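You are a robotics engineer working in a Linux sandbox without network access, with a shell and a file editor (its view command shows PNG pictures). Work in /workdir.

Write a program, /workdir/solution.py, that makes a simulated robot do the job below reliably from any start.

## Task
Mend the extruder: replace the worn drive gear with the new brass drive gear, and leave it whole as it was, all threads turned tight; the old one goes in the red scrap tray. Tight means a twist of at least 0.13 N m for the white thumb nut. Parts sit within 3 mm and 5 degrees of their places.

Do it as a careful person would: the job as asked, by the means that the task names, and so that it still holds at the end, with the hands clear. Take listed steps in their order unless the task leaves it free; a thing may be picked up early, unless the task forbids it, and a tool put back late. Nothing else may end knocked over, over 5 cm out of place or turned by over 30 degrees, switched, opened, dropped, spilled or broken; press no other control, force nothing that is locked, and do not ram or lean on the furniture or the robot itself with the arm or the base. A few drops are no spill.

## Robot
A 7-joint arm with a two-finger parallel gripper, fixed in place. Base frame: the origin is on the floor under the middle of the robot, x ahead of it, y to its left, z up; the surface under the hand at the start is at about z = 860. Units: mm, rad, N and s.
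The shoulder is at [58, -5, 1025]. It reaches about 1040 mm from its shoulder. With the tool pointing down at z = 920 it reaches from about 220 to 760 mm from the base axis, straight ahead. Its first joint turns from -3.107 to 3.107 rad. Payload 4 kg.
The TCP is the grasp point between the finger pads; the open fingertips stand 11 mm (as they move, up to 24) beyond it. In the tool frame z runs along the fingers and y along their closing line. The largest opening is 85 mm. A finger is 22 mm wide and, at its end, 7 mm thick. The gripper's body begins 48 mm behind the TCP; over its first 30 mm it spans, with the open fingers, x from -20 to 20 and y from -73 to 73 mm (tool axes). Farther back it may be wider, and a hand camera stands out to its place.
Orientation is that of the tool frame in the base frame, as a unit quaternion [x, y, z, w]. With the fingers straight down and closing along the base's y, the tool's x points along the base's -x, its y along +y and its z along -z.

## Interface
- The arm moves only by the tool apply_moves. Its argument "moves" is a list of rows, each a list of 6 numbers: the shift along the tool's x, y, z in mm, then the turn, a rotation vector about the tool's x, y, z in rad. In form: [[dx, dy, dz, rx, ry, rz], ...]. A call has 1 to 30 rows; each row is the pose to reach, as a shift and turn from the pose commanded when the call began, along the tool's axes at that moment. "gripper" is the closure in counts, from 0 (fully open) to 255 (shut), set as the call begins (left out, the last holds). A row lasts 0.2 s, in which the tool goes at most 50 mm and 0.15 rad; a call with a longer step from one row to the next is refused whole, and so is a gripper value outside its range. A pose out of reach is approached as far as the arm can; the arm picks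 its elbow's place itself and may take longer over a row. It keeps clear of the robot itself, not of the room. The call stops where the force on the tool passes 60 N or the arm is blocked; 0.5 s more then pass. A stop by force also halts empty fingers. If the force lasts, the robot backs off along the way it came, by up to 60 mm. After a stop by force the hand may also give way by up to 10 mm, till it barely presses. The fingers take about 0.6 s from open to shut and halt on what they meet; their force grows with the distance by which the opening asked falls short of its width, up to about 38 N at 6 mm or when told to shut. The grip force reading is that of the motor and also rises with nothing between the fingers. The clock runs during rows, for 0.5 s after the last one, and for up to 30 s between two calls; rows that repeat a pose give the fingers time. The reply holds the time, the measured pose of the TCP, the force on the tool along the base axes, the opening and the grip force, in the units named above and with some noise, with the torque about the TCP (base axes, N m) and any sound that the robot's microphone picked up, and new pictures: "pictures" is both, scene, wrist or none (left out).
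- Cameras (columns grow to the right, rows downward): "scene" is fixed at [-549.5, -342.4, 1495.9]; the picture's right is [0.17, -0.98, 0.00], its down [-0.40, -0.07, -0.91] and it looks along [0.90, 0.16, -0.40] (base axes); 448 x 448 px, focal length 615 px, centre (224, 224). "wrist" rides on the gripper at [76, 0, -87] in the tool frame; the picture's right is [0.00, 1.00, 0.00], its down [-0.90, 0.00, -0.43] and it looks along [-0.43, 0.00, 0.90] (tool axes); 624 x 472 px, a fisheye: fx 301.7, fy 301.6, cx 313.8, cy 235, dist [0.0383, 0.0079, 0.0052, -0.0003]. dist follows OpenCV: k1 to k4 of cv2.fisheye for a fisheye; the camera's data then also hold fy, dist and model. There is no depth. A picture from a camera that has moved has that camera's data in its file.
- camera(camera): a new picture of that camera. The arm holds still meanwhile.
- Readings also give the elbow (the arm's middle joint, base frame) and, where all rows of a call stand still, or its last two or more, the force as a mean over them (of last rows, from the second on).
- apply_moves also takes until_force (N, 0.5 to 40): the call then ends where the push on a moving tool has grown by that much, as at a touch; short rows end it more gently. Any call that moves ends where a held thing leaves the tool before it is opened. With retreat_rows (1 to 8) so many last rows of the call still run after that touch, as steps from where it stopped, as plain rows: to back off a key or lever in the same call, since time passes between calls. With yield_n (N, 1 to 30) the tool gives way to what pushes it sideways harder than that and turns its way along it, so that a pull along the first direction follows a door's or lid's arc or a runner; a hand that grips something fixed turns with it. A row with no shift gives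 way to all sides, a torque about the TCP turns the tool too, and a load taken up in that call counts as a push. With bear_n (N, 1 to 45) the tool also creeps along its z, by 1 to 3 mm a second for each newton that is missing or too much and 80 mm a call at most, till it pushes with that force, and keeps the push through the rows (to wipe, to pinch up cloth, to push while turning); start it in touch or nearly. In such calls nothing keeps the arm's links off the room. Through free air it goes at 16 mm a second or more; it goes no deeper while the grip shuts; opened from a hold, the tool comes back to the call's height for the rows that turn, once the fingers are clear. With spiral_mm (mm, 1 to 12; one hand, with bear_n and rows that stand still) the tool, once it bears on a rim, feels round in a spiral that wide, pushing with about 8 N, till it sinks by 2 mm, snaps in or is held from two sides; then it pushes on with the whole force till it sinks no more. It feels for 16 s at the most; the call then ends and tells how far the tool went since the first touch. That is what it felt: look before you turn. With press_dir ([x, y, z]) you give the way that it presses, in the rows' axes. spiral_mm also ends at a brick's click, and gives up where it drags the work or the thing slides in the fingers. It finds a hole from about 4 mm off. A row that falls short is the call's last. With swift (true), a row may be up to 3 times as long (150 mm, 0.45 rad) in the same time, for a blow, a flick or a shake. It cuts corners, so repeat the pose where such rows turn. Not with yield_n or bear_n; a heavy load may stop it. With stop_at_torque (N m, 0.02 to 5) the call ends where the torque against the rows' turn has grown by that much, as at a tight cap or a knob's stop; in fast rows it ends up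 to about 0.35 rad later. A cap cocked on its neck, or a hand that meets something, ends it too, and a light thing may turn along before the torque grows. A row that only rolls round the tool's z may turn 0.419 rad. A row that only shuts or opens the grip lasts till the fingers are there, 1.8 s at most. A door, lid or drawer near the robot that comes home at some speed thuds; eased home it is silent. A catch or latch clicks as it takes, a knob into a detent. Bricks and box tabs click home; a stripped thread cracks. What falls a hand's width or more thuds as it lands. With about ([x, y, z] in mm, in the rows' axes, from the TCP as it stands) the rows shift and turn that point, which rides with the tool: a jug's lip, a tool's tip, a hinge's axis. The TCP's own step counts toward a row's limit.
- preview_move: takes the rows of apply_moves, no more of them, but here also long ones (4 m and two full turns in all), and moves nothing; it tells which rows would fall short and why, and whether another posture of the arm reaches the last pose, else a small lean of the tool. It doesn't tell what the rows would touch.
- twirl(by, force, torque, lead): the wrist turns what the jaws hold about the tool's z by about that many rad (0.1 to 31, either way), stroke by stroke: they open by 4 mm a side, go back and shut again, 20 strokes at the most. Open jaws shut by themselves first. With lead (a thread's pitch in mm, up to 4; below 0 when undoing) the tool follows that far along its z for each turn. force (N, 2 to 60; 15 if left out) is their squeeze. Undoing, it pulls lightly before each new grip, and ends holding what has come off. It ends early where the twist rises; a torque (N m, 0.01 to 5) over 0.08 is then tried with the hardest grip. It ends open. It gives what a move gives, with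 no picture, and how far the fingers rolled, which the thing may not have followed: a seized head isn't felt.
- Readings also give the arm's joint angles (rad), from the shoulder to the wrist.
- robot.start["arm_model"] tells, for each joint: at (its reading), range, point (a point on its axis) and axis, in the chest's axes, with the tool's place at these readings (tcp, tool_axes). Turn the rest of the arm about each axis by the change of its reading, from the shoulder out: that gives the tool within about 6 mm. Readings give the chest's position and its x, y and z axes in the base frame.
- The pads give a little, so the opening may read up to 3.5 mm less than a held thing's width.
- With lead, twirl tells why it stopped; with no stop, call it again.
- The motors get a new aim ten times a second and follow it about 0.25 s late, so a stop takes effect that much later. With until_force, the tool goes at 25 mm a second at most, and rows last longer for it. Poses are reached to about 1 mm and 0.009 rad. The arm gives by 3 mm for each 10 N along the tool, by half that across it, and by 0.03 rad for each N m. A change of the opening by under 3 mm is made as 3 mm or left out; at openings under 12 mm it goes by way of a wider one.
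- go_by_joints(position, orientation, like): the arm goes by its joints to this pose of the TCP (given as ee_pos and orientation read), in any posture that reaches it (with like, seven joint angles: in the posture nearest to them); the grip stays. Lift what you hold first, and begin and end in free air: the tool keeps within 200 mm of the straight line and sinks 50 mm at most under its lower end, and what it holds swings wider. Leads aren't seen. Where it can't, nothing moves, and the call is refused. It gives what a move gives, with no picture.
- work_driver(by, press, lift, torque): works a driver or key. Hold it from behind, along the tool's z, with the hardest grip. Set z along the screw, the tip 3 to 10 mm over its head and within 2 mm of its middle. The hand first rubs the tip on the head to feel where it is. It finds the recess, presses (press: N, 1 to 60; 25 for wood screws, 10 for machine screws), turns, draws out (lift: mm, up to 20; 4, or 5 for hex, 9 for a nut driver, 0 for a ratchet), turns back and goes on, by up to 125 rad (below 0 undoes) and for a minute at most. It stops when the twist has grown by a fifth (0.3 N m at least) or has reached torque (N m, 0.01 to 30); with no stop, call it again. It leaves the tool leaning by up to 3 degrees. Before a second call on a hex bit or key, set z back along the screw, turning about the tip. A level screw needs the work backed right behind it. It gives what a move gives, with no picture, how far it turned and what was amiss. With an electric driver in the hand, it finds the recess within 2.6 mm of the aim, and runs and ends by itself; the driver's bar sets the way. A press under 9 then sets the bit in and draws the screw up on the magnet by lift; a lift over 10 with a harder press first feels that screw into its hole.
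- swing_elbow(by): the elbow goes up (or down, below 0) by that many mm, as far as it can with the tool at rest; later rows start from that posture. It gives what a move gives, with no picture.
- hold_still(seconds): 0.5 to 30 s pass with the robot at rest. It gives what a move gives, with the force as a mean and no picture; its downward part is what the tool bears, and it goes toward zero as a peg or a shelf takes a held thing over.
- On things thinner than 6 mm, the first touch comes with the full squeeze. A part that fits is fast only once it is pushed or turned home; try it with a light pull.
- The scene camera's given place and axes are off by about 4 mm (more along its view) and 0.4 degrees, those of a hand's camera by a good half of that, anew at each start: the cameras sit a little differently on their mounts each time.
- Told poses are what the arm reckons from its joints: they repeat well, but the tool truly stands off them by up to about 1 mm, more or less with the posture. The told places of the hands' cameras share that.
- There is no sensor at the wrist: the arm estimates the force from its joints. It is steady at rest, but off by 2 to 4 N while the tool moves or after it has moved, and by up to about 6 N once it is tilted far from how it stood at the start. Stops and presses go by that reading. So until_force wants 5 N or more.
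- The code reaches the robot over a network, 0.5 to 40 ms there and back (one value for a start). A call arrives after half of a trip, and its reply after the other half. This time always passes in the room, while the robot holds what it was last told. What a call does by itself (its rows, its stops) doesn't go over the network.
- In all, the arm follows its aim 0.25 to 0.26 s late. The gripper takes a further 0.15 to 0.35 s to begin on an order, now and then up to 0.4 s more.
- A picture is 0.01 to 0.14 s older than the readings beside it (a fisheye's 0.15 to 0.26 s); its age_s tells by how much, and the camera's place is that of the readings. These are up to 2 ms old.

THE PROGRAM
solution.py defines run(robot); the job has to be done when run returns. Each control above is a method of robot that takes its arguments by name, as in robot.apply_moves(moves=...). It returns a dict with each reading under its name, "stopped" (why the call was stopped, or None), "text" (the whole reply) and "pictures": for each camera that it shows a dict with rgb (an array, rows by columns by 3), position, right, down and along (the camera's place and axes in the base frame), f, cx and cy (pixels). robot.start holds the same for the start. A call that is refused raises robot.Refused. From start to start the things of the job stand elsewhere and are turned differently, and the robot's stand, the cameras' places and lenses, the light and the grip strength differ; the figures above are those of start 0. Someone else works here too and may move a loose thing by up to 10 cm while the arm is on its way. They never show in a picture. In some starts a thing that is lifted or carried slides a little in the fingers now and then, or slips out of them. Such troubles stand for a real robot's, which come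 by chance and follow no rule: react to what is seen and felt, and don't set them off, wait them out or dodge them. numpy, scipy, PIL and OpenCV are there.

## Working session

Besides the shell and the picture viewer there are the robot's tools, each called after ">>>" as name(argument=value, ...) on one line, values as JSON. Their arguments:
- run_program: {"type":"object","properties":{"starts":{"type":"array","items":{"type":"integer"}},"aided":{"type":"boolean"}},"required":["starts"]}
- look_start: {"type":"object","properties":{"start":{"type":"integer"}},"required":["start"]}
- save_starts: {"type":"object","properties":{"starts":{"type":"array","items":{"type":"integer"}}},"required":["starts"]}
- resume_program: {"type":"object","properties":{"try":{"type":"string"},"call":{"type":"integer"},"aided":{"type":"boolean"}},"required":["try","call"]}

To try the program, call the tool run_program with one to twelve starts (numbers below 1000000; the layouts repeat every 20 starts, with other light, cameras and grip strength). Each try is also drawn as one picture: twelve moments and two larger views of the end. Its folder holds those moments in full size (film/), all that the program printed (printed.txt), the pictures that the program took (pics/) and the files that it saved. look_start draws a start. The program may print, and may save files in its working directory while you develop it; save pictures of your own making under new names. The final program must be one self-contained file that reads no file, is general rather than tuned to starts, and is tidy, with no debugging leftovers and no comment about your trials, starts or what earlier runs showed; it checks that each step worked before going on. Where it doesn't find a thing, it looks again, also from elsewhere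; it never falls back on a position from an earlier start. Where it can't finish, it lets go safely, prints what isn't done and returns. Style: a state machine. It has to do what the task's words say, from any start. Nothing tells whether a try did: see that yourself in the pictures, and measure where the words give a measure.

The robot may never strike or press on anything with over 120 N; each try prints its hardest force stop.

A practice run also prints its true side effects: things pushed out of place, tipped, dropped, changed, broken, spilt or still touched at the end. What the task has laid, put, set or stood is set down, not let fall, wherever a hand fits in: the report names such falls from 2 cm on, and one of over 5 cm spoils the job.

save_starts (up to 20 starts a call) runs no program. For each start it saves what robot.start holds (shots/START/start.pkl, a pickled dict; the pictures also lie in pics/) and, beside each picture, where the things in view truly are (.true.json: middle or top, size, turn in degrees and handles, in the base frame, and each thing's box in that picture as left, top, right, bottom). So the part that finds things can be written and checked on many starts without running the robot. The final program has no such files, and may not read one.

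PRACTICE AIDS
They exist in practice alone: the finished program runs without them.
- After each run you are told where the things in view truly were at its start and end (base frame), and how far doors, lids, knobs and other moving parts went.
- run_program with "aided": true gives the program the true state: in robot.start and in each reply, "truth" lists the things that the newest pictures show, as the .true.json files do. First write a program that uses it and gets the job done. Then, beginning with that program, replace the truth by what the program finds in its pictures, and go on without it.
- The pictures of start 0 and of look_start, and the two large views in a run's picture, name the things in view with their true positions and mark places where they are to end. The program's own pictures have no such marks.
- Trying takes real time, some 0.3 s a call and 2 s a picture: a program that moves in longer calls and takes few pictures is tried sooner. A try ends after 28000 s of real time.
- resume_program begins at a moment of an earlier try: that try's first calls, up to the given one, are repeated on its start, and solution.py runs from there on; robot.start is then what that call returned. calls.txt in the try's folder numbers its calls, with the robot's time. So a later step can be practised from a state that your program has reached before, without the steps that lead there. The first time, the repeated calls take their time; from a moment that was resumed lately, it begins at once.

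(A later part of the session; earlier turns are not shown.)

```bash
cd /workdir && diff -ru src_v5 src | head -700
```

```text
diff -ru src_v5/c_find.py src/c_find.py
--- src_v5/c_find.py	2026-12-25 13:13:51.161521865 +0000
+++ src/c_find.py	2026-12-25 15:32:38.473091068 +0000
@@ -151,3 +151,31 @@
 FALLEN_BRASS_GEAR = Fallen(Drum(90, 3.1, (9.6, -7.7, 7.7)), 16, 20, brassiness, least_share=0.45, tinted=65)
 # On its side, the worn gear is spotted by the bright groove round its middle.
 FALLEN_WORN_GEAR = Fallen(Drum(90, 3.1, (9.8, -8, 8), (9.9, -2, 2)), 6, 20, darkness, mark=whiteness)
+
+COVER_SOLID = np.vstack([rounded(94, 34, 9, 4)[0] + z * UP for z in (-4, 4)])
+
+
+def extents(pixels):
+    """How far these pixels reach in each direction of the picture."""
+    return np.max(pixels @ heading(np.arange(48) * np.pi / 24)[:, :2].T, axis=0)
+
+
+def slanted_cover(views, guess):
+    """The middle and the turn of a cover that lies any way at about a pose, by its teal outline; else None."""
+    outlines = []
+    for view in views:
+        teal = (tint_of(tealness, view.rgb) > 0.25) & (view.rgb[..., 2] < 1.2 * view.rgb[..., 1]) & (view.clear > 0)
+        labels = ndimage.label(ndimage.binary_opening(teal, iterations=2))[0]
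+        patch = np.isin(labels, labels[view.silhouette(outward(guess, COVER.hull)) > 0]) & (labels > 0)
+        if patch.any():
+            outlines.append((view, extents(np.argwhere(patch)[:, ::-1])))
+    if len(outlines) < 2:
+        return None
+
+    def misfit(x):
+        points, blur = x[:3] + Rotation.from_euler("ZYX", x[3:6]).apply(COVER_SOLID), x[6]
+        return np.concatenate([extents(view.project(points)) + blur - seen for view, seen in outlines] + [[blur]])
+
+    best = min((least_squares(misfit, [*guess, pitch, roll, 0], loss="cauchy", x_scale=[1, 1, 1, 0.03, 0.03, 0.06, 1])
+                for pitch, roll in product((-0.6, 0, 0.6), (-1, 0, 1))), key=lambda result: result.cost)
+    return (best.x[:3], Rotation.from_euler("ZYX", best.x[3:6])) if np.median(np.abs(best.fun)) < 2 else None
diff -ru src_v5/d_arm.py src/d_arm.py
--- src_v5/d_arm.py	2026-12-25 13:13:51.161477315 +0000
+++ src/d_arm.py	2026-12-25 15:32:38.452453784 +0000
@@ -140,9 +140,9 @@
         self.held_width = None
         self.send([np.zeros(6)], gripper=counts(opening))
 
-    def grip(self, width):
+    def grip(self, width, wider=2.5):
         self.send([np.zeros(6)], gripper=255)
-        if abs(self.opening - width) > 2.5:
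+        if not -2.5 <= self.opening - width <= wider:
             raise Trouble("the fingers didn't close on it")
         self.held_width = width
 
diff -ru src_v5/e_1scene.py src/e_1scene.py
--- src_v5/e_1scene.py	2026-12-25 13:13:51.161536775 +0000
+++ src/e_1scene.py	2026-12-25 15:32:38.473736109 +0000
@@ -10,15 +10,17 @@
         self.seat_x, self.seat_top = seat_x, seat_top
         self.opening = self.kind.width + 13
         self.mounted, self.raised = mounted, 0.0
-        self.pose = self.last_seen = None
-        self.finished = False
+        self.pose = self.last_seen = self.slant = None
+        self.finished = self.hemmed_in = False
+        self.misses = 0
 
     @property
     def depth(self):
         return self.kind.depth
 
     def lose(self, last_seen):
-        self.mounted, self.pose, self.last_seen, self.kind = False, None, last_seen, self.kinds[0]
+        self.mounted, self.last_seen, self.kind = False, last_seen, self.kinds[0]
+        self.pose = self.slant = None
 
 
 def underside(boxes):
@@ -182,6 +184,21 @@
                     return yaw
         return min(yaws, key=lambda yaw: self.lowest(place, yaw, hand, -1, part))
 
+    def slant_grasp(self, middle, turn, offset):
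+        """How to take the slanted cover with the fingers down, about so far from its middle if there is room.
+
+        Gives the hand's pose, its opening, and the height from which it has to feel its way down.
+        """
+        along = turn.apply([1, 0, 0])
+        yaw = azimuth(middle) + np.pi + wrap(np.arctan2(along[1], along[0]) - azimuth(middle), np.pi)
+        edges = turned(turn.apply(list(product([0], (-17, 17), (-4, 4)))), -yaw)
+        opening = np.ptp(edges[:, 1]) + 11
+        offsets = np.linspace(-42, 42, 15)
+        places = middle + np.outer(offsets, along) + (edges[:, 2].min() + fingertip(opening) - 2) * UP
+        room = np.maximum(self.lowest(places, yaw, hand_underside(opening), 0, self.cover), places[:, 2])
+        best = np.argmin(room - places[:, 2] + 0.15 * np.abs(offsets - offset))
+        return np.r_[at_height(places[best], max(places[best, 2], room[best] - 45)), yaw], opening, room[best] + 20
+
     def find_loose(self, part, views, near, reach):
         """Note where the part is, on whatever level face, and which way up; true if it was found."""
         twins = [p for p in self.parts if p is not part and p.kinds[0].shape is part.kinds[0].shape]
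diff -ru src_v5/e_2job.py src/e_2job.py
--- src_v5/e_2job.py	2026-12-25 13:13:51.161777235 +0000
+++ src/e_2job.py	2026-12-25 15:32:38.474520779 +0000
@@ -3,7 +3,7 @@
 # ---------------------------------------------------------------- the job
 
 State = Enum("State", "SURVEY CALIBRATE CHOOSE UNSCREW LIFT_OFF PARK SCRAP SEARCH PICK_UP TURN_UP "
-                      "PUT_ON SCREW_DOWN TIGHTEN RECOVER INSPECT GIVE_UP END")
+                      "LAY_FLAT PUT_ON SCREW_DOWN TIGHTEN RECOVER INSPECT GIVE_UP END")
 
 CRUISE = NUT_TOP + 40
 PITCH = 1.0
@@ -32,7 +32,7 @@
 
     def step(self, state):
         self.visits[state, self.part] += 1
-        if self.visits[state, self.part] > (4 * TRIES if state in (State.CHOOSE, State.RECOVER) else TRIES):
+        if self.tries(state) > (4 * TRIES if state in (State.CHOOSE, State.SEARCH, State.RECOVER) else TRIES):
             state = State.GIVE_UP
         try:
             return getattr(self, state.name.lower())()
@@ -257,12 +257,13 @@
         return State.CHOOSE
 
     def next_part(self):
-        """First what has gone astray, then what covers the next part to be dealt with, then that part."""
+        """First what is lost or astray, then what covers the next part to be dealt with, then that part."""
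         scene = self.scene
-        for part in scene.parts:
-            astray = part.pose is None or part.pose[2] > PLATE_TOP or part.kind.lean
-            if astray and not part.mounted and not part.finished:
-                return part
+        astray = [part for part in scene.parts if not part.mounted and not part.finished
+                  and (part.pose is None or part.pose[2] > PLATE_TOP or part.kind.lean or part.slant)]
+        if astray:
+            # What a search has missed may lie under another part, so it comes last.
+            return min(astray, key=lambda part: (part.misses, part.pose is not None, part is not scene.cover))
         due = scene.due()
         if due is None or due.kind is NUT:
             return due
@@ -280,8 +281,10 @@
         self.part = part = self.next_part()
         if part is None:
             return State.INSPECT
+        if part.misses > 3:
+            return State.GIVE_UP
         if not part.mounted:
-            return State.SEARCH if part.pose is None else State.PICK_UP
+            return State.SEARCH if part.pose is None else State.LAY_FLAT if part.slant else State.PICK_UP
         if part.kind is NUT:
             once_more = part is self.scene.due() and self.tries(State.SCREW_DOWN) % 2 == 1
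             return State.SCREW_DOWN if once_more else State.UNSCREW
@@ -347,10 +350,29 @@
         for x, y, z, turn in np.roll(lookouts, 1 - self.tries(State.SEARCH), axis=0):
             lookout = scene.on_board(x, np.clip(y, -90, 60), z) + [0, 0, 0, turn]
             self.fly(lookout, z, 70)
-            if scene.find_loose(part, [self.arm.look()], np.r_[lookout[:3], part.last_seen[3]], 160):
+            view, near = self.arm.look(), np.r_[lookout[:3], part.last_seen[3]]
+            if (part is scene.cover and self.seen_awkward(view)) or scene.find_loose(part, [view], near, 160):
+                part.misses = 0
                 return State.CHOOSE
+        part.misses += 1
         raise Trouble("it isn't to be seen")
 
+    def seen_awkward(self, view):
+        """Look from all round at a teal patch in a view; true if it is the cover, at a slant or hemmed in."""
+        cover = self.part
+        for guess in COVER.guesses([view], at_height(view.tcp, PLATE_TOP - 20), 160, self.scene.near_board):
+            views = []
+            for yaw in azimuth(guess) + np.pi + np.array([2.3, 0.8, -0.8, -2.3]):
+                self.fly(np.r_[guess[:3] + 20 * heading(yaw), yaw], CRUISE + 30)
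+                views.append(self.arm.look())
+            slant = slanted_cover(views, guess)
+            if slant:
+                middle, turn = slant
+                half_height = turn.apply(COVER_SOLID)[:, 2].max()
+                if half_height > 8.5 or cover.hemmed_in:
+                    cover.pose, cover.slant = np.r_[middle + half_height * UP, turn.as_euler("ZYX")[0]], slant
+        return cover.slant is not None
+
     def clear_over(self, yaw):
         """The lowest height over the loose part to which the open hand may go without feeling its way."""
         part = self.part
@@ -388,8 +410,9 @@
         yaw = self.scene.grasp_yaw(part)
         if abs(wrap(yaw - arm.yaw)) > 0.6 or apart(part.pose, arm.place) > 8:
             self.fly(np.r_[part.pose[:3], yaw], CRUISE)
+        part.hemmed_in = True
         self.close_on(part.pose, yaw, self.clear_over(yaw))
-        part.pose = None
+        part.pose, part.hemmed_in = None, False
         if not part.kind.lean:
             view = arm.look()
             pose = part.kind.measure([view], self.held_pose())[0]
@@ -416,6 +439,39 @@
         arm.go(arm.place)
         return State.SEARCH
 
+    def lay_flat(self):
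+        """Take the cover as it lies, stand its low end on free mat, and let it swing down in a light grip."""
+        arm, scene, cover = self.arm, self.scene, self.part
+        middle, turn = cover.slant
+        solid = middle + turn.apply(COVER_SOLID)
+        pose, opening, clear = scene.slant_grasp(middle, turn, (-40, 0, 40)[self.tries(State.LAY_FLAT) % 3])
+        self.fly(pose, CRUISE + 30, opening)
+        arm.settle(at_height(pose, max(clear, cover.pose[2] + 28)), pose[3])
+        if arm.feel_to(pose[2]):
+            arm.rise_to(arm.place[2] + 2)
+        arm.grip(COVER.height, wider=COVER.width)
+        self.note_grasp(cover.pose)
+        cover.lose(cover.pose)
+        free = arm.place[2] + 55
+        if arm.feel_to(free, force=8.0):
+            # Its end is caught under the extruder, and comes out lengthwise.
+            away = -np.sign(inward(arm.pose, scene.body[:3])[0]) * heading(arm.yaw)
+            arm.shift(arm.place - 6 * UP + np.outer(np.arange(0, 36, 2), away), until_force=8.0)
+            self.draw_off(free)
+        # Whatever propped the cover up is still there.
+        scene.clutter = np.vstack([scene.clutter, solid[:, :2]])
+        place = scene.parking_place(cover)
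+        length, height = COVER.length + 2 * abs(self.grasp[0]), np.ptp(solid[:, 2])
+        cover.kind = Kind(COVER_SHAPE, length, COVER.width, 0, height, tealness, 0, depth=-self.grasp[2])
+        self.carry(place - np.r_[self.grasp[0] * heading(place[3]), 0])
+        arm.feel_to(place[2])
+        cover.lose(place)
+        cover.hemmed_in = False
+        arm.open(arm.opening - 2.5)
+        arm.feel_to(place[2], force=15.0)
+        arm.open(cover.opening)
+        return State.SEARCH
+
     def aim(self):
         """The pose of the hand at which the held part is in its seat."""
         seat = self.scene.seat(self.part)
```

```bash
cd /workdir && cat p15.py && cat ev.sh && cat src/e_2job.py
```

```text
_sc=slanted_cover
def slanted_cover(views,guess):
    r=_sc(views,guess)
    log('   SLANT',P(guess),'->',None if r is None else (r[0],np.degrees(r[1].as_euler('ZYX'))))
    PROXY[0].tr('cover')
    return r
PROXY=[None]
class Inject(DevJob):
    left=6
    rng=None
    def choose(s):
        n=super().choose()
        if s.rng is not None and s.part is s.scene.worn:
            s.part=s.scene.cover; return State.LIFT_OFF if s.part.mounted else State.PICK_UP
        return n
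    def destination(s):
        d=super().destination(); arm,part,sc=s.arm,s.part,s.scene
        if part is sc.cover:
            if s.rng is None: s.rng=np.random.default_rng(int(sc.body[0]*100)); s.clutter0=sc.clutter.copy()
            else: log('RECOVERED')
            if not s.left or s.robot.n>LAST: return State.END
            s.left-=1; s.visits.clear(); sc.clutter=s.clutter0.copy()
            park=sc.parking_place(part); seat=sc.seat(part)
            k=s.rng.uniform(0,100)/apart(park,seat); park[3]=seat[3]+wrap(park[3]-seat[3])
            pose=seat+min(k,1)*(park-seat)+np.r_[s.rng.normal(0,3,2),0,s.rng.normal(0,.05)]
            s.carry(pose)
            log('INJECT',inward(sc.body,arm.place),np.degrees(wrap(arm.yaw-sc.body[3])))
            arm.send([np.zeros(6)],gripper=counts(part.kind.width+6)); arm.send([np.zeros(6)],gripper=255)
            log('NOT DROPPED')
        return d
LAST,CUT=290,380
CASES=None
def run(robot):
    r=Proxy(robot); PROXY[0]=r; j=Inject(r); r.mount=lambda:j.arm.mount; r.gains=lambda:j.arm.gains
    state=State.SURVEY
    if CASES:
        state=thaw(j,pickle.loads(CASES)); j.rng=np.random.default_rng(1); j.clutter0=j.scene.clutter.copy(); log('INJECT')
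    while state is not State.END:
        if r.n>CUT or j.scene.cover.misses or j.visits[State.LAY_FLAT,j.scene.cover]>3: log('CUT'); return
        state=j.step(state)
#!/bin/bash
# events after first injection
for d in "$@"; do echo "=== $d"; sed -n '/INJECT/,$p' $d/log.txt | grep -E "^STATE (LAY|PICK|PARK|LIFT|SEARCH)|INJECT|RECOVERED|PRINT|SLANT|   close|height" | sed -e 's/ grasp.*pose/ pose/' -e 's/ body.*//' -e 's/array//g' -e 's/  */ /g' | cut -c1-130 | head -${N:-45}; done


# ---------------------------------------------------------------- the job

State = Enum("State", "SURVEY CALIBRATE CHOOSE UNSCREW LIFT_OFF PARK SCRAP SEARCH PICK_UP TURN_UP "
                      "LAY_FLAT PUT_ON SCREW_DOWN TIGHTEN RECOVER INSPECT GIVE_UP END")

CRUISE = NUT_TOP + 40
PITCH = 1.0
STEEPEST = np.radians(72)
TIGHT = 0.13
TWIST_AIM = 0.2
TRIES = 8


class Job:
    """The state machine: each state is the method of its name, and returns the next state."""

    def __init__(self, robot):
        self.robot, self.arm, self.scene = robot, Arm(robot), Scene()
        self.surveys = []
        self.calibrated = self.inspected = False
        self.part = None
        self.grasp = None
        self.visits = Counter()

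    def run(self):
        state = State.SURVEY
        while state is not State.END:
            state = self.step(state)
        self.report()

    def step(self, state):
        self.visits[state, self.part] += 1
        if self.tries(state) > (4 * TRIES if state in (State.CHOOSE, State.SEARCH, State.RECOVER) else TRIES):
            state = State.GIVE_UP
        try:
            return getattr(self, state.name.lower())()
        except (Trouble, self.robot.Refused) as trouble:
            print(f"{state.name}, {self.part.name if self.part else 'kit'}: {trouble}")
            if isinstance(trouble, Dropped):
                self.part.lose(self.arm.pose)
            return State.END if state is State.GIVE_UP else State.RECOVER

    def tries(self, state):
        return self.visits[state, self.part]

    # ---- moving and looking

    def fly(self, pose, z=CRUISE, opening=None):
        """Over everything to a height above a pose, or as near to that as the arm reaches."""
        arm = self.arm
        goal = within_reach(at_height(pose, max(z, CRUISE)))
        if apart(arm.place, pose) > 8 or abs(wrap(arm.yaw - pose[3])) > 0.1:
            arm.rise_to(CRUISE)
            arm.go(goal, pose[3], **({} if opening is None else {"gripper": counts(opening)}))
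        elif opening is not None and abs(arm.opening - opening) > 3:
            arm.open(opening)
        if abs(arm.place[2] - z) > 2:
            arm.go(within_reach(at_height(pose, z)), pose[3])

    def carry(self, pose):
        """Take the held part to above a pose of the hand, low wherever nothing is in the way."""
        arm, part = self.arm, self.part
        points = np.vstack([hand_underside(part.opening), load_underside(part)])
        low = TRAY_RIM + 14 + part.kind.height + part.depth
        high = NUT_TOP + 13 + part.kind.height + part.depth
        start, first, roll = arm.place, arm.yaw, arm.roll_to(pose[3], pose[:3])
        count = int(max(apart(start, pose) / 8, abs(roll) / 0.08)) + 1
        path = np.linspace(np.r_[start, first], np.r_[pose[:3], first + roll], count + 1)
        needed = np.array([self.scene.lowest(p[:3], p[3], points, 14, part) + 12 for p in path])
        blocked = np.flatnonzero(needed > low)
        legs = [(count, low)]
        if len(blocked):
            legs = [(blocked[0] - 1, low), (min(blocked[-1] + 1, count), max(high, needed.max())), (count, low)]
        reached = -1
        for end, z in legs:
            if end > max(reached, 0) or (end == count > reached):
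                if z > arm.place[2]:
                    arm.rise_to(z)
                elif z < arm.place[2] - 10:
                    arm.go(at_height(arm.place, z))
                arm.go(at_height(path[end], z), path[end][3])
                reached = end

    def held_pose(self):
        return np.r_[outward(self.arm.pose, self.grasp[:3]), self.arm.yaw + self.grasp[3]]

    def note_grasp(self, pose):
        self.grasp = np.r_[inward(self.arm.pose, pose[:3]), wrap(pose[3] - self.arm.yaw)]

    def past_load(self, view):
        return view.without(outward(self.held_pose(), self.part.kind.hull)) if self.arm.held_width else view

    def regauge(self):
        """See how far the held part has slid down in the fingers; gives the view, with the part left out."""
        view = self.arm.look()
        pose, share = self.part.kind.gauge(view, self.held_pose(), (0, -4, -8))
        if share < 0.38 or apart(pose, self.held_pose()) > 2:
            raise Unclear("it has shifted in the fingers")
        self.note_grasp(pose)
        return self.past_load(view)

    def locate_extruder(self):
        """Measure the extruder's pose by its plate, from above; look wider if it isn't there."""
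        scene = self.scene
        ahead = 70 if self.arm.held_width and self.part is scene.cover else 20
        for z, aside in ((CRUISE, 0), (CRUISE + 60, 0), (CRUISE, 0), (CRUISE + 90, -50), (CRUISE, 0), (CRUISE, 0)):
            self.fly(scene.on_body(ahead, z, aside), z, None if self.arm.held_width else 46)
            view = self.past_load(self.arm.look())
            pose, share = scene.measure_body(view)
            if share > 0.6:
                moved, scene.body = apart(pose, scene.body), pose
                if z == CRUISE and moved < 10:
                    return view
                continue
            kind, top = (COVER, COVER_TOP) if scene.cover.mounted else (PLATE, PLATE_TOP)
            for guess in kind.guesses([view], scene.on_body(0, top), 200, scene.over_board):
                scene.body = np.r_[at_height(guess, PLATE_TOP), pose[3] + wrap(guess[3] - pose[3], np.pi)]
        raise Trouble("the extruder isn't to be seen")

    def seen_mounted(self):
        """Look from close by whether the part is on its stud or shaft, and note how far over its seat."""
        scene, part = self.scene, self.part
        # The end of the shaft hides the edge of a gear's bore.
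        shape = GEAR_RIM if part.kind.shape is GEAR_SHAPE else part.kind.shape
        for z in (NUT_TOP + 34 if part.kind is NUT else NUT_TOP + 24, CRUISE + 10):
            self.fly(scene.seat(part), z, part.opening)
            view = self.arm.look()
            body, share = scene.measure_body(view)
            if share > 0.6:
                scene.body = body
            pose, share = part.kind.gauge(view, scene.seat(part), (0, 5, 10, 17), shape)
            if share > 0.5 and apart(pose, scene.seat(part)) < 2.5:
                part.mounted, part.raised = True, pose[2] - part.seat_top
                return True
        part.lose(scene.seat(part))
        return False

    def check_seated(self, slack=2.2):
        if not self.seen_mounted():
            raise Trouble("it isn't at its seat")
        if abs(self.part.raised) > slack:
            raise Trouble(f"it stands {self.part.raised:.1f} mm over its seat")

    def close_on(self, pose, yaw, clear=0.0):
        """Come down round the part at a pose, by feel from over it or from a height that is clear, and grip it."""
        arm, part = self.arm, self.part
        z = pose[2] + part.depth
        arm.settle(at_height(pose, max(pose[2] + 28, clear)), yaw)
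        if arm.feel_to(z) and arm.place[2] > z + 2.5:
            raise Trouble("the fingers met something on the way down")
        arm.grip(part.kind.width)
        self.note_grasp(pose)
        self.grasp[1] = 0.0

    def take_mounted(self):
        """Grip the part on its stud or shaft, at the height at which it was last seen."""
        pose = self.scene.seat(self.part) + [0, 0, max(self.part.raised, 0.0), 0]
        self.fly(pose, self.arm.place[2], self.part.opening)
        self.close_on(pose, pose[3])

    def take_nut(self):
        self.locate_extruder()
        self.check_seated(slack=12)
        self.take_mounted()

    def wind(self, way, **options):
        """Twirl the gripped nut down (way 1) or up (-1) its stud, level with it; gives why that ended."""
        arm, seat = self.arm, self.scene.seat(self.part)
        z, lowest = arm.place[2], seat[2] + self.part.depth
        for _ in range(5):
            reply = arm.twirl(by=31 * way, lead=PITCH * way, **options)
            if reply["stopped"]:
                return reply["stopped"]
            z = np.clip(z - PITCH * reply["fingers rolled"] / (2 * np.pi), lowest, lowest + 6)
            arm.go(at_height(arm.place, z))
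        return "the thread has no end"

    def draw_off(self, z):
        """Lift the held part off its stud or shaft, without taking the extruder along."""
        if self.arm.feel_to(z, force=8.0) and self.arm.place[2] < z - 4:
            self.arm.open(self.part.opening)
            raise Trouble("it doesn't come off")
        self.part.mounted = self.part.finished = False

    def set_down(self, floor):
        """Lower the held part till it stands on a level face, and let go."""
        arm, part = self.arm, self.part
        top = floor + part.kind.height
        if arm.feel_to(top - self.grasp[2] - 4) and self.held_pose()[2] > top + 5:
            with suppress(Unclear):
                self.regauge()
            if self.held_pose()[2] > top + 7:
                self.scene.clutter = np.vstack([self.scene.clutter, arm.place[:2]])
                raise Trouble("something is in the way under it")
        part.lose(np.r_[at_height(self.held_pose(), top), self.held_pose()[3]])
        arm.open(part.kind.width + 10)
        arm.rise_to(top + 45)
        for ahead, z in ((0, top + 45), (60, CRUISE)):
            self.fly(arm.pose + np.r_[ahead * heading(arm.yaw), 0], z)
            if self.scene.find_loose(part, [arm.look()], part.last_seen, 10):
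                return
        raise Trouble("it isn't where it was set down")

    # ---- the states

    def survey(self):
        """Find the board, and on it the extruder."""
        arm, scene = self.arm, self.scene
        arm.mount, views = np.zeros(6), []
        for bearing in np.radians([-22, -45, 5]):
            arm.rise_to(1200)
            arm.swing_to(at_height(SHOULDER + 450 * heading(bearing), 1200), bearing - 2.0)
            if not views:
                arm.gains = arm.gains * arm.look().balance()
            views.append(arm.look())
            for guess in MAT.guesses(views, at_height(arm.place, MAT_TOP), 480):
                away = np.cos(guess[3] + np.pi / 2 - azimuth(guess)) > 0
                scene.board = fit(views, MAT_SHAPE, guess + [0, 0, 0, 0 if away else np.pi])[0]
                self.surveys = views[:]
                for x in (220, 40, -140):
                    arm.go(within_reach(scene.on_board(x, -20, 1110)), scene.board[3])
                    self.surveys.append(arm.look())
                centre = scene.on_board(0, 0, COVER_TOP - COVER.height / 2)
                for cover in COVER.guesses(self.surveys[-2:], centre, 330, scene.over_board):
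                    yaw = scene.board[3] + wrap(cover[3] - scene.board[3], np.pi)
                    scene.body = np.r_[at_height(cover, PLATE_TOP), yaw]
                    return State.CALIBRATE
        raise Trouble("the kit isn't to be seen")

    def calibrate(self):
        """Learn how the camera sits on the hand, then place the rest of the kit."""
        arm, scene = self.arm, self.scene
        self.fly(scene.on_body(0, 0), CRUISE + 55)
        views = [arm.look()]
        scene.body = fit(views, PLATE_SHAPE, scene.body, first_reach=12)[0]
        middle = azimuth(scene.body) + np.pi
        for yaw in (scene.body[3], middle + 2.3, middle + 0.8, middle - 0.8, middle - 2.3):
            arm.go(at_height(scene.body, CRUISE), yaw)
            views.append(arm.look())
        mount, body, share = solve_mount(self.surveys[-3:] + views, scene.body)
        if share < 0.5 or np.mean(Match(views[1], PLATE_SHAPE, body, 2).agrees(body)) < 0.45:
            raise Trouble("the extruder doesn't look as it should")
        arm.mount, scene.body = mount, body
        for view in self.surveys:
            view.correct(mount)
        for board in MAT.guesses(self.surveys, scene.board, 400):
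            board[3] = scene.board[3] + wrap(board[3] - scene.board[3], np.pi)
            scene.board = fit(self.surveys, MAT_SHAPE, board)[0]
        views = self.surveys[-3:]
        scene.tray = TRAY.find(views, scene.on_board(0, 0, TRAY_RIM), 300, scene.near_board)[0]
        if scene.tray is None or not scene.find_loose(scene.brass, views, scene.board, 300):
            raise Trouble("the tray or the brass gear isn't to be seen")
        scene.note_clutter(self.surveys)
        self.calibrated = True
        return State.CHOOSE

    def next_part(self):
        """First what is lost or astray, then what covers the next part to be dealt with, then that part."""
        scene = self.scene
        astray = [part for part in scene.parts if not part.mounted and not part.finished
                  and (part.pose is None or part.pose[2] > PLATE_TOP or part.kind.lean or part.slant)]
        if astray:
            # What a search has missed may lie under another part, so it comes last.
            return min(astray, key=lambda part: (part.misses, part.pose is not None, part is not scene.cover))
        due = scene.due()
        if due is None or due.kind is NUT:
            return due
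        return next((part for part in (*scene.nuts, scene.cover) if part.mounted), due)

    def destination(self):
        """Where the held part goes: it is parked unless all that comes before it is done."""
        if self.part is self.scene.worn:
            return State.SCRAP
        if self.part.kind.lean:
            return State.TURN_UP
        return State.PUT_ON if self.part is self.scene.due() else State.PARK

    def choose(self):
        self.part = part = self.next_part()
        if part is None:
            return State.INSPECT
        if part.misses > 3:
            return State.GIVE_UP
        if not part.mounted:
            return State.SEARCH if part.pose is None else State.LAY_FLAT if part.slant else State.PICK_UP
        if part.kind is NUT:
            once_more = part is self.scene.due() and self.tries(State.SCREW_DOWN) % 2 == 1
            return State.SCREW_DOWN if once_more else State.UNSCREW
        return State.LIFT_OFF

    def unscrew(self):
        nut = self.part
        self.take_nut()
        if nut.raised > 4:
            # A nut that merely sits on its stud binds unless its thread is started first.
            self.arm.twirl(by=2 * np.pi, force=20, torque=TWIST_AIM, lead=PITCH)
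        outcome = self.wind(-1, force=20 if self.tries(State.UNSCREW) == 1 else 35)
        if "come off" not in outcome:
            raise Trouble(outcome)
        self.arm.grip(nut.kind.width)
        self.draw_off(STUD_TOP + 7 + nut.kind.height + nut.depth)
        return self.destination()

    def lift_off(self):
        scene, part = self.scene, self.part
        view = self.locate_extruder()
        if part is scene.worn:
            rings = [outward(scene.on_body(side * IDLER_X, GEAR_TOP - 5), ring(6.8)[0]) for side in (-1, 1)]
            red, green, _ = np.median(view.colours(rings), axis=1).T + 4
            greyness = green / red
            if np.ptp(greyness) < 0.15:
                raise Trouble("it can't be told from the red idler")
            scene.worn.seat_x = scene.brass.seat_x = SHAFT_X if greyness[1] > greyness[0] else -SHAFT_X
        self.take_mounted()
        self.draw_off((STUD_TOP if part is scene.cover else GEAR_TOP + 2) + 4 + part.kind.height + part.depth)
        return self.destination()

    def park(self):
        pose = self.scene.parking_place(self.part)
        self.carry(pose)
        self.set_down(MAT_TOP)
        return State.CHOOSE

    def scrap(self):
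        scene = self.scene
        for z in (TRAY_RIM + 60, CRUISE + 60, TRAY_RIM + 60, CRUISE + 100, TRAY_RIM + 60):
            self.carry(scene.tray)
            self.arm.go(within_reach(at_height(scene.tray, z)))
            tray = TRAY.find([self.past_load(self.arm.look())], scene.tray, 130, scene.near_board)[0]
            if tray is not None:
                moved, scene.tray = apart(tray, scene.tray), tray
                if moved < 6:
                    self.arm.go(at_height(tray, TRAY_RIM + 30), tray[3])
                    self.set_down(TRAY_FLOOR)
                    self.part.finished = True
                    return State.CHOOSE
        raise Trouble("the tray isn't to be seen")

    def search(self):
        """Look for a part on its seat and where it was lost, then all along the board."""
        scene, part = self.scene, self.part
        if apart(part.last_seen, scene.seat(part)) < 15 and self.seen_mounted():
            return State.CHOOSE
        x, y, _ = inward(scene.board, part.last_seen[:3])
        lookouts = [(x + 25, y, CRUISE, 0), (x - 25, y, CRUISE + 50, np.pi)]
        along = sorted(product((-170, -20, 130, 280), (-50, 40)), key=lambda place: apart(place, (x, y)))
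        lookouts += [(*place, CRUISE + 60, 0) for place in along]
        for x, y, z, turn in np.roll(lookouts, 1 - self.tries(State.SEARCH), axis=0):
            lookout = scene.on_board(x, np.clip(y, -90, 60), z) + [0, 0, 0, turn]
            self.fly(lookout, z, 70)
            view, near = self.arm.look(), np.r_[lookout[:3], part.last_seen[3]]
            if (part is scene.cover and self.seen_awkward(view)) or scene.find_loose(part, [view], near, 160):
                part.misses = 0
                return State.CHOOSE
        part.misses += 1
        raise Trouble("it isn't to be seen")

    def seen_awkward(self, view):
        """Look from all round at a teal patch in a view; true if it is the cover, at a slant or hemmed in."""
        cover = self.part
        for guess in COVER.guesses([view], at_height(view.tcp, PLATE_TOP - 20), 160, self.scene.near_board):
            views = []
            for yaw in azimuth(guess) + np.pi + np.array([2.3, 0.8, -0.8, -2.3]):
                self.fly(np.r_[guess[:3] + 20 * heading(yaw), yaw], CRUISE + 30)
                views.append(self.arm.look())
            slant = slanted_cover(views, guess)
            if slant:
                middle, turn = slant
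                half_height = turn.apply(COVER_SOLID)[:, 2].max()
                if half_height > 8.5 or cover.hemmed_in:
                    cover.pose, cover.slant = np.r_[middle + half_height * UP, turn.as_euler("ZYX")[0]], slant
        return cover.slant is not None

    def clear_over(self, yaw):
        """The lowest height over the loose part to which the open hand may go without feeling its way."""
        part = self.part
        return self.scene.lowest(part.pose[:3], yaw, hand_underside(part.opening), 10, part) + 6

    def look_closely(self):
        """Measure a loose part's pose from where the hand will take it, else from higher up; true if seen."""
        scene, part = self.scene, self.part
        expected, yaw = part.pose, scene.grasp_yaw(part)
        low = max(expected[2] + 32, self.clear_over(yaw))
        for ahead, z in ((0, low), (60, CRUISE)):
            self.fly(np.r_[expected[:3] + ahead * heading(yaw), yaw], z, part.opening)
            view = self.arm.look()
            if scene.find_loose(part, [view], expected, 30 + 1.5 * ahead):
                if part.kind is BRASS_GEAR:
                    part.pose[3] = scene.body[3] + wrap(hexagon_yaw(view, part.pose) - scene.body[3], np.pi / 3)
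                elif part.kind is FALLEN_BRASS_GEAR:
                    part.pose[3] = tooth_yaw(view, part.pose)
                elif part.kind.round:
                    part.pose[3] = scene.board[3]
                return True
        part.lose(expected)
        return False

    def pick_up(self):
        arm, part = self.arm, self.part
        for _ in range(4):
            expected, kind = part.pose, part.kind
            if not self.look_closely():
                return State.SEARCH
            if apart(part.pose, expected) < 8 and part.kind is kind:
                break
        if apart(part.pose, expected) >= 8:
            raise Trouble("it is seen somewhere else each time")
        yaw = self.scene.grasp_yaw(part)
        if abs(wrap(yaw - arm.yaw)) > 0.6 or apart(part.pose, arm.place) > 8:
            self.fly(np.r_[part.pose[:3], yaw], CRUISE)
        part.hemmed_in = True
        self.close_on(part.pose, yaw, self.clear_over(yaw))
        part.pose, part.hemmed_in = None, False
        if not part.kind.lean:
            view = arm.look()
            pose = part.kind.measure([view], self.held_pose())[0]
            if pose is not None:
                self.note_grasp(pose)
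            if part.kind is BRASS_GEAR:
                self.grasp[3] = wrap(hexagon_yaw(view, self.held_pose()) - arm.yaw, np.pi / 3)
            elif part.kind is NUT:
                self.grasp[3] = 0.0
        return self.destination()

    def turn_up(self):
        """Put a fallen part on the mat with the hand tilted, so that it stands up, or more nearly so."""
        arm, part = self.arm, self.part
        hub_behind = part in self.scene.nuts and not part.kind.round and abs(self.grasp[3]) > np.pi / 2
        tilt = 0.0 if hub_behind else min(part.kind.lean, STEEPEST)
        pose = self.scene.tilting_place(part, tilt)
        self.carry(pose)
        arm.go(at_height(pose, max(arm.place[2], pose[2] + 40)), pose[3], tilt)
        arm.feel_to(pose[2] - 3)
        part.lose(pose)
        arm.open(part.opening)
        arm.rise_to(CRUISE)
        arm.go(arm.place)
        return State.SEARCH

    def lay_flat(self):
        """Take the cover as it lies, stand its low end on free mat, and let it swing down in a light grip."""
        arm, scene, cover = self.arm, self.scene, self.part
        middle, turn = cover.slant
        solid = middle + turn.apply(COVER_SOLID)
        pose, opening, clear = scene.slant_grasp(middle, turn, (-40, 0, 40)[self.tries(State.LAY_FLAT) % 3])
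        self.fly(pose, CRUISE + 30, opening)
        arm.settle(at_height(pose, max(clear, cover.pose[2] + 28)), pose[3])
        if arm.feel_to(pose[2]):
            arm.rise_to(arm.place[2] + 2)
        arm.grip(COVER.height, wider=COVER.width)
        self.note_grasp(cover.pose)
        cover.lose(cover.pose)
        free = arm.place[2] + 55
        if arm.feel_to(free, force=8.0):
            # Its end is caught under the extruder, and comes out lengthwise.
            away = -np.sign(inward(arm.pose, scene.body[:3])[0]) * heading(arm.yaw)
            arm.shift(arm.place - 6 * UP + np.outer(np.arange(0, 36, 2), away), until_force=8.0)
            self.draw_off(free)
        # Whatever propped the cover up is still there.
        scene.clutter = np.vstack([scene.clutter, solid[:, :2]])
        place = scene.parking_place(cover)
        length, height = COVER.length + 2 * abs(self.grasp[0]), np.ptp(solid[:, 2])
        cover.kind = Kind(COVER_SHAPE, length, COVER.width, 0, height, tealness, 0, depth=-self.grasp[2])
        self.carry(place - np.r_[self.grasp[0] * heading(place[3]), 0])
        arm.feel_to(place[2])
        cover.lose(place)
        cover.hemmed_in = False
        arm.open(arm.opening - 2.5)
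        arm.feel_to(place[2], force=15.0)
        arm.open(cover.opening)
        return State.SEARCH

    def aim(self):
        """The pose of the hand at which the held part is in its seat."""
        seat = self.scene.seat(self.part)
        yaw = seat[3] - self.grasp[3]
        return np.r_[seat[:3] - turned(self.grasp[:3], yaw), yaw]

    def put_on(self):
        arm, scene, part = self.arm, self.scene, self.part
        entry = (GEAR_TOP + 2 if part is scene.brass else STUD_TOP) + part.kind.height - part.seat_top
        home = entry - 4.7 if part.kind is NUT else 0.0
        self.carry(self.aim())
        for attempt in range(3):
            arm.go(self.aim() + [0, 0, entry + 13, 0], self.aim()[3])
            body, share = scene.measure_body(self.regauge())
            if attempt or share < 0.55 or apart(outward(body, [part.seat_x, 0, 0]), scene.seat(part)) > 1.2:
                self.locate_extruder()
                self.fly(self.aim(), self.aim()[2] + entry + 13)
                self.regauge()
            aim = self.aim()
            arm.settle(aim + [0, 0, entry + 3, 0], aim[3])
            arm.feel_to(aim[2] + home - 3)
            if arm.place[2] > aim[2] + home + 2:
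                arm.send([np.zeros(6)] * 2, bear_n=8, spiral_mm=2 + attempt)
            if arm.place[2] > aim[2] + home + 2 and part is scene.brass:
                arm.roll(np.radians([2, 4, 6, 3, 0, -3, -6, -3, 0]), bear_n=8)
            if arm.place[2] < aim[2] + home + 2:
                break
            arm.feel_to(aim[2] + entry + 8, force=8.0)
        else:
            raise Trouble("it doesn't go on")
        part.mounted = True
        if part.kind is NUT:
            return State.SCREW_DOWN
        arm.open(part.opening)
        self.check_seated()
        part.finished = True
        return State.CHOOSE

    def screw_down(self):
        arm, nut = self.arm, self.part
        if not arm.held_width:
            self.take_nut()
        self.wind(1, force=20, torque=TWIST_AIM)
        arm.open(nut.opening)
        arm.rise_to(CRUISE)
        self.locate_extruder()
        self.check_seated()
        return State.TIGHTEN

    def tighten(self):
        """Turn on in small steps, and measure the twist by how much it falls as the fingers let go."""
        arm, nut = self.arm, self.part
        self.close_on(self.scene.seat(nut), arm.yaw)
        twists = []
        for _ in range(5):
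            readings = []
            for _ in range(6):
                arm.roll([0.035])
                readings.append(arm.twist)
            arm.open(nut.opening)
            twists.append(np.mean(readings[2:]) - arm.twist)
            if len(twists) > 1 and np.mean(twists[-3:]) > TIGHT + 0.04:
                break
            arm.grip(nut.kind.width)
        arm.open(nut.opening)
        arm.rise_to(CRUISE)
        twist = np.mean(twists[-3:])
        if twist < TIGHT:
            raise Trouble(f"it resists with only {twist:.2f} N m")
        print(f"{nut.name}: tight at {twist:.2f} N m")
        nut.finished = True
        return State.CHOOSE

    def recover(self):
        """Get the hand free: a held part goes on the mat, and all is looked at anew."""
        if not self.calibrated:
            return State.SURVEY
        if self.arm.held_width:
            return State.PARK
        self.arm.open(max(self.arm.opening, self.part.opening if self.part else 40))
        self.arm.rise_to(CRUISE)
        self.arm.go(self.arm.place)
        for part in self.scene.parts:
            if part.pose is not None and not part.finished:
                part.lose(part.pose)
        return State.CHOOSE

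    def inspect(self):
        """With both nuts down at their seats, the cover and the gear are home under them."""
        scene = self.scene
        self.locate_extruder()
        for self.part in scene.nuts:
            self.part.finished = False
            self.check_seated()
            self.part.finished = True
        self.fly(scene.on_body(0, 0), CRUISE + 70)
        self.inspected = True
        return State.END

    def give_up(self):
        arm = self.arm
        if arm.held_width:
            try:
                self.park()
            except Trouble:
                if arm.held_width:
                    arm.feel_to(BENCH + self.part.kind.height + self.part.depth)
        arm.open(max(arm.opening, 40))
        arm.rise_to(CRUISE)
        return State.END

    def report(self):
        scene = self.scene
        aims = [(scene.worn, "in the scrap tray"), (scene.brass, "on the shaft"), (scene.cover, "back on")]
        aims += [(nut, "back on and tight") for nut in scene.nuts]
        for part, aim in aims:
            if not part.finished:
                print(f"Not done: the {part.name} isn't {aim}.")
        print("The extruder is mended." if self.inspected else "Gave up before the job was done.")


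def run(robot):
    Job(robot).run()
```

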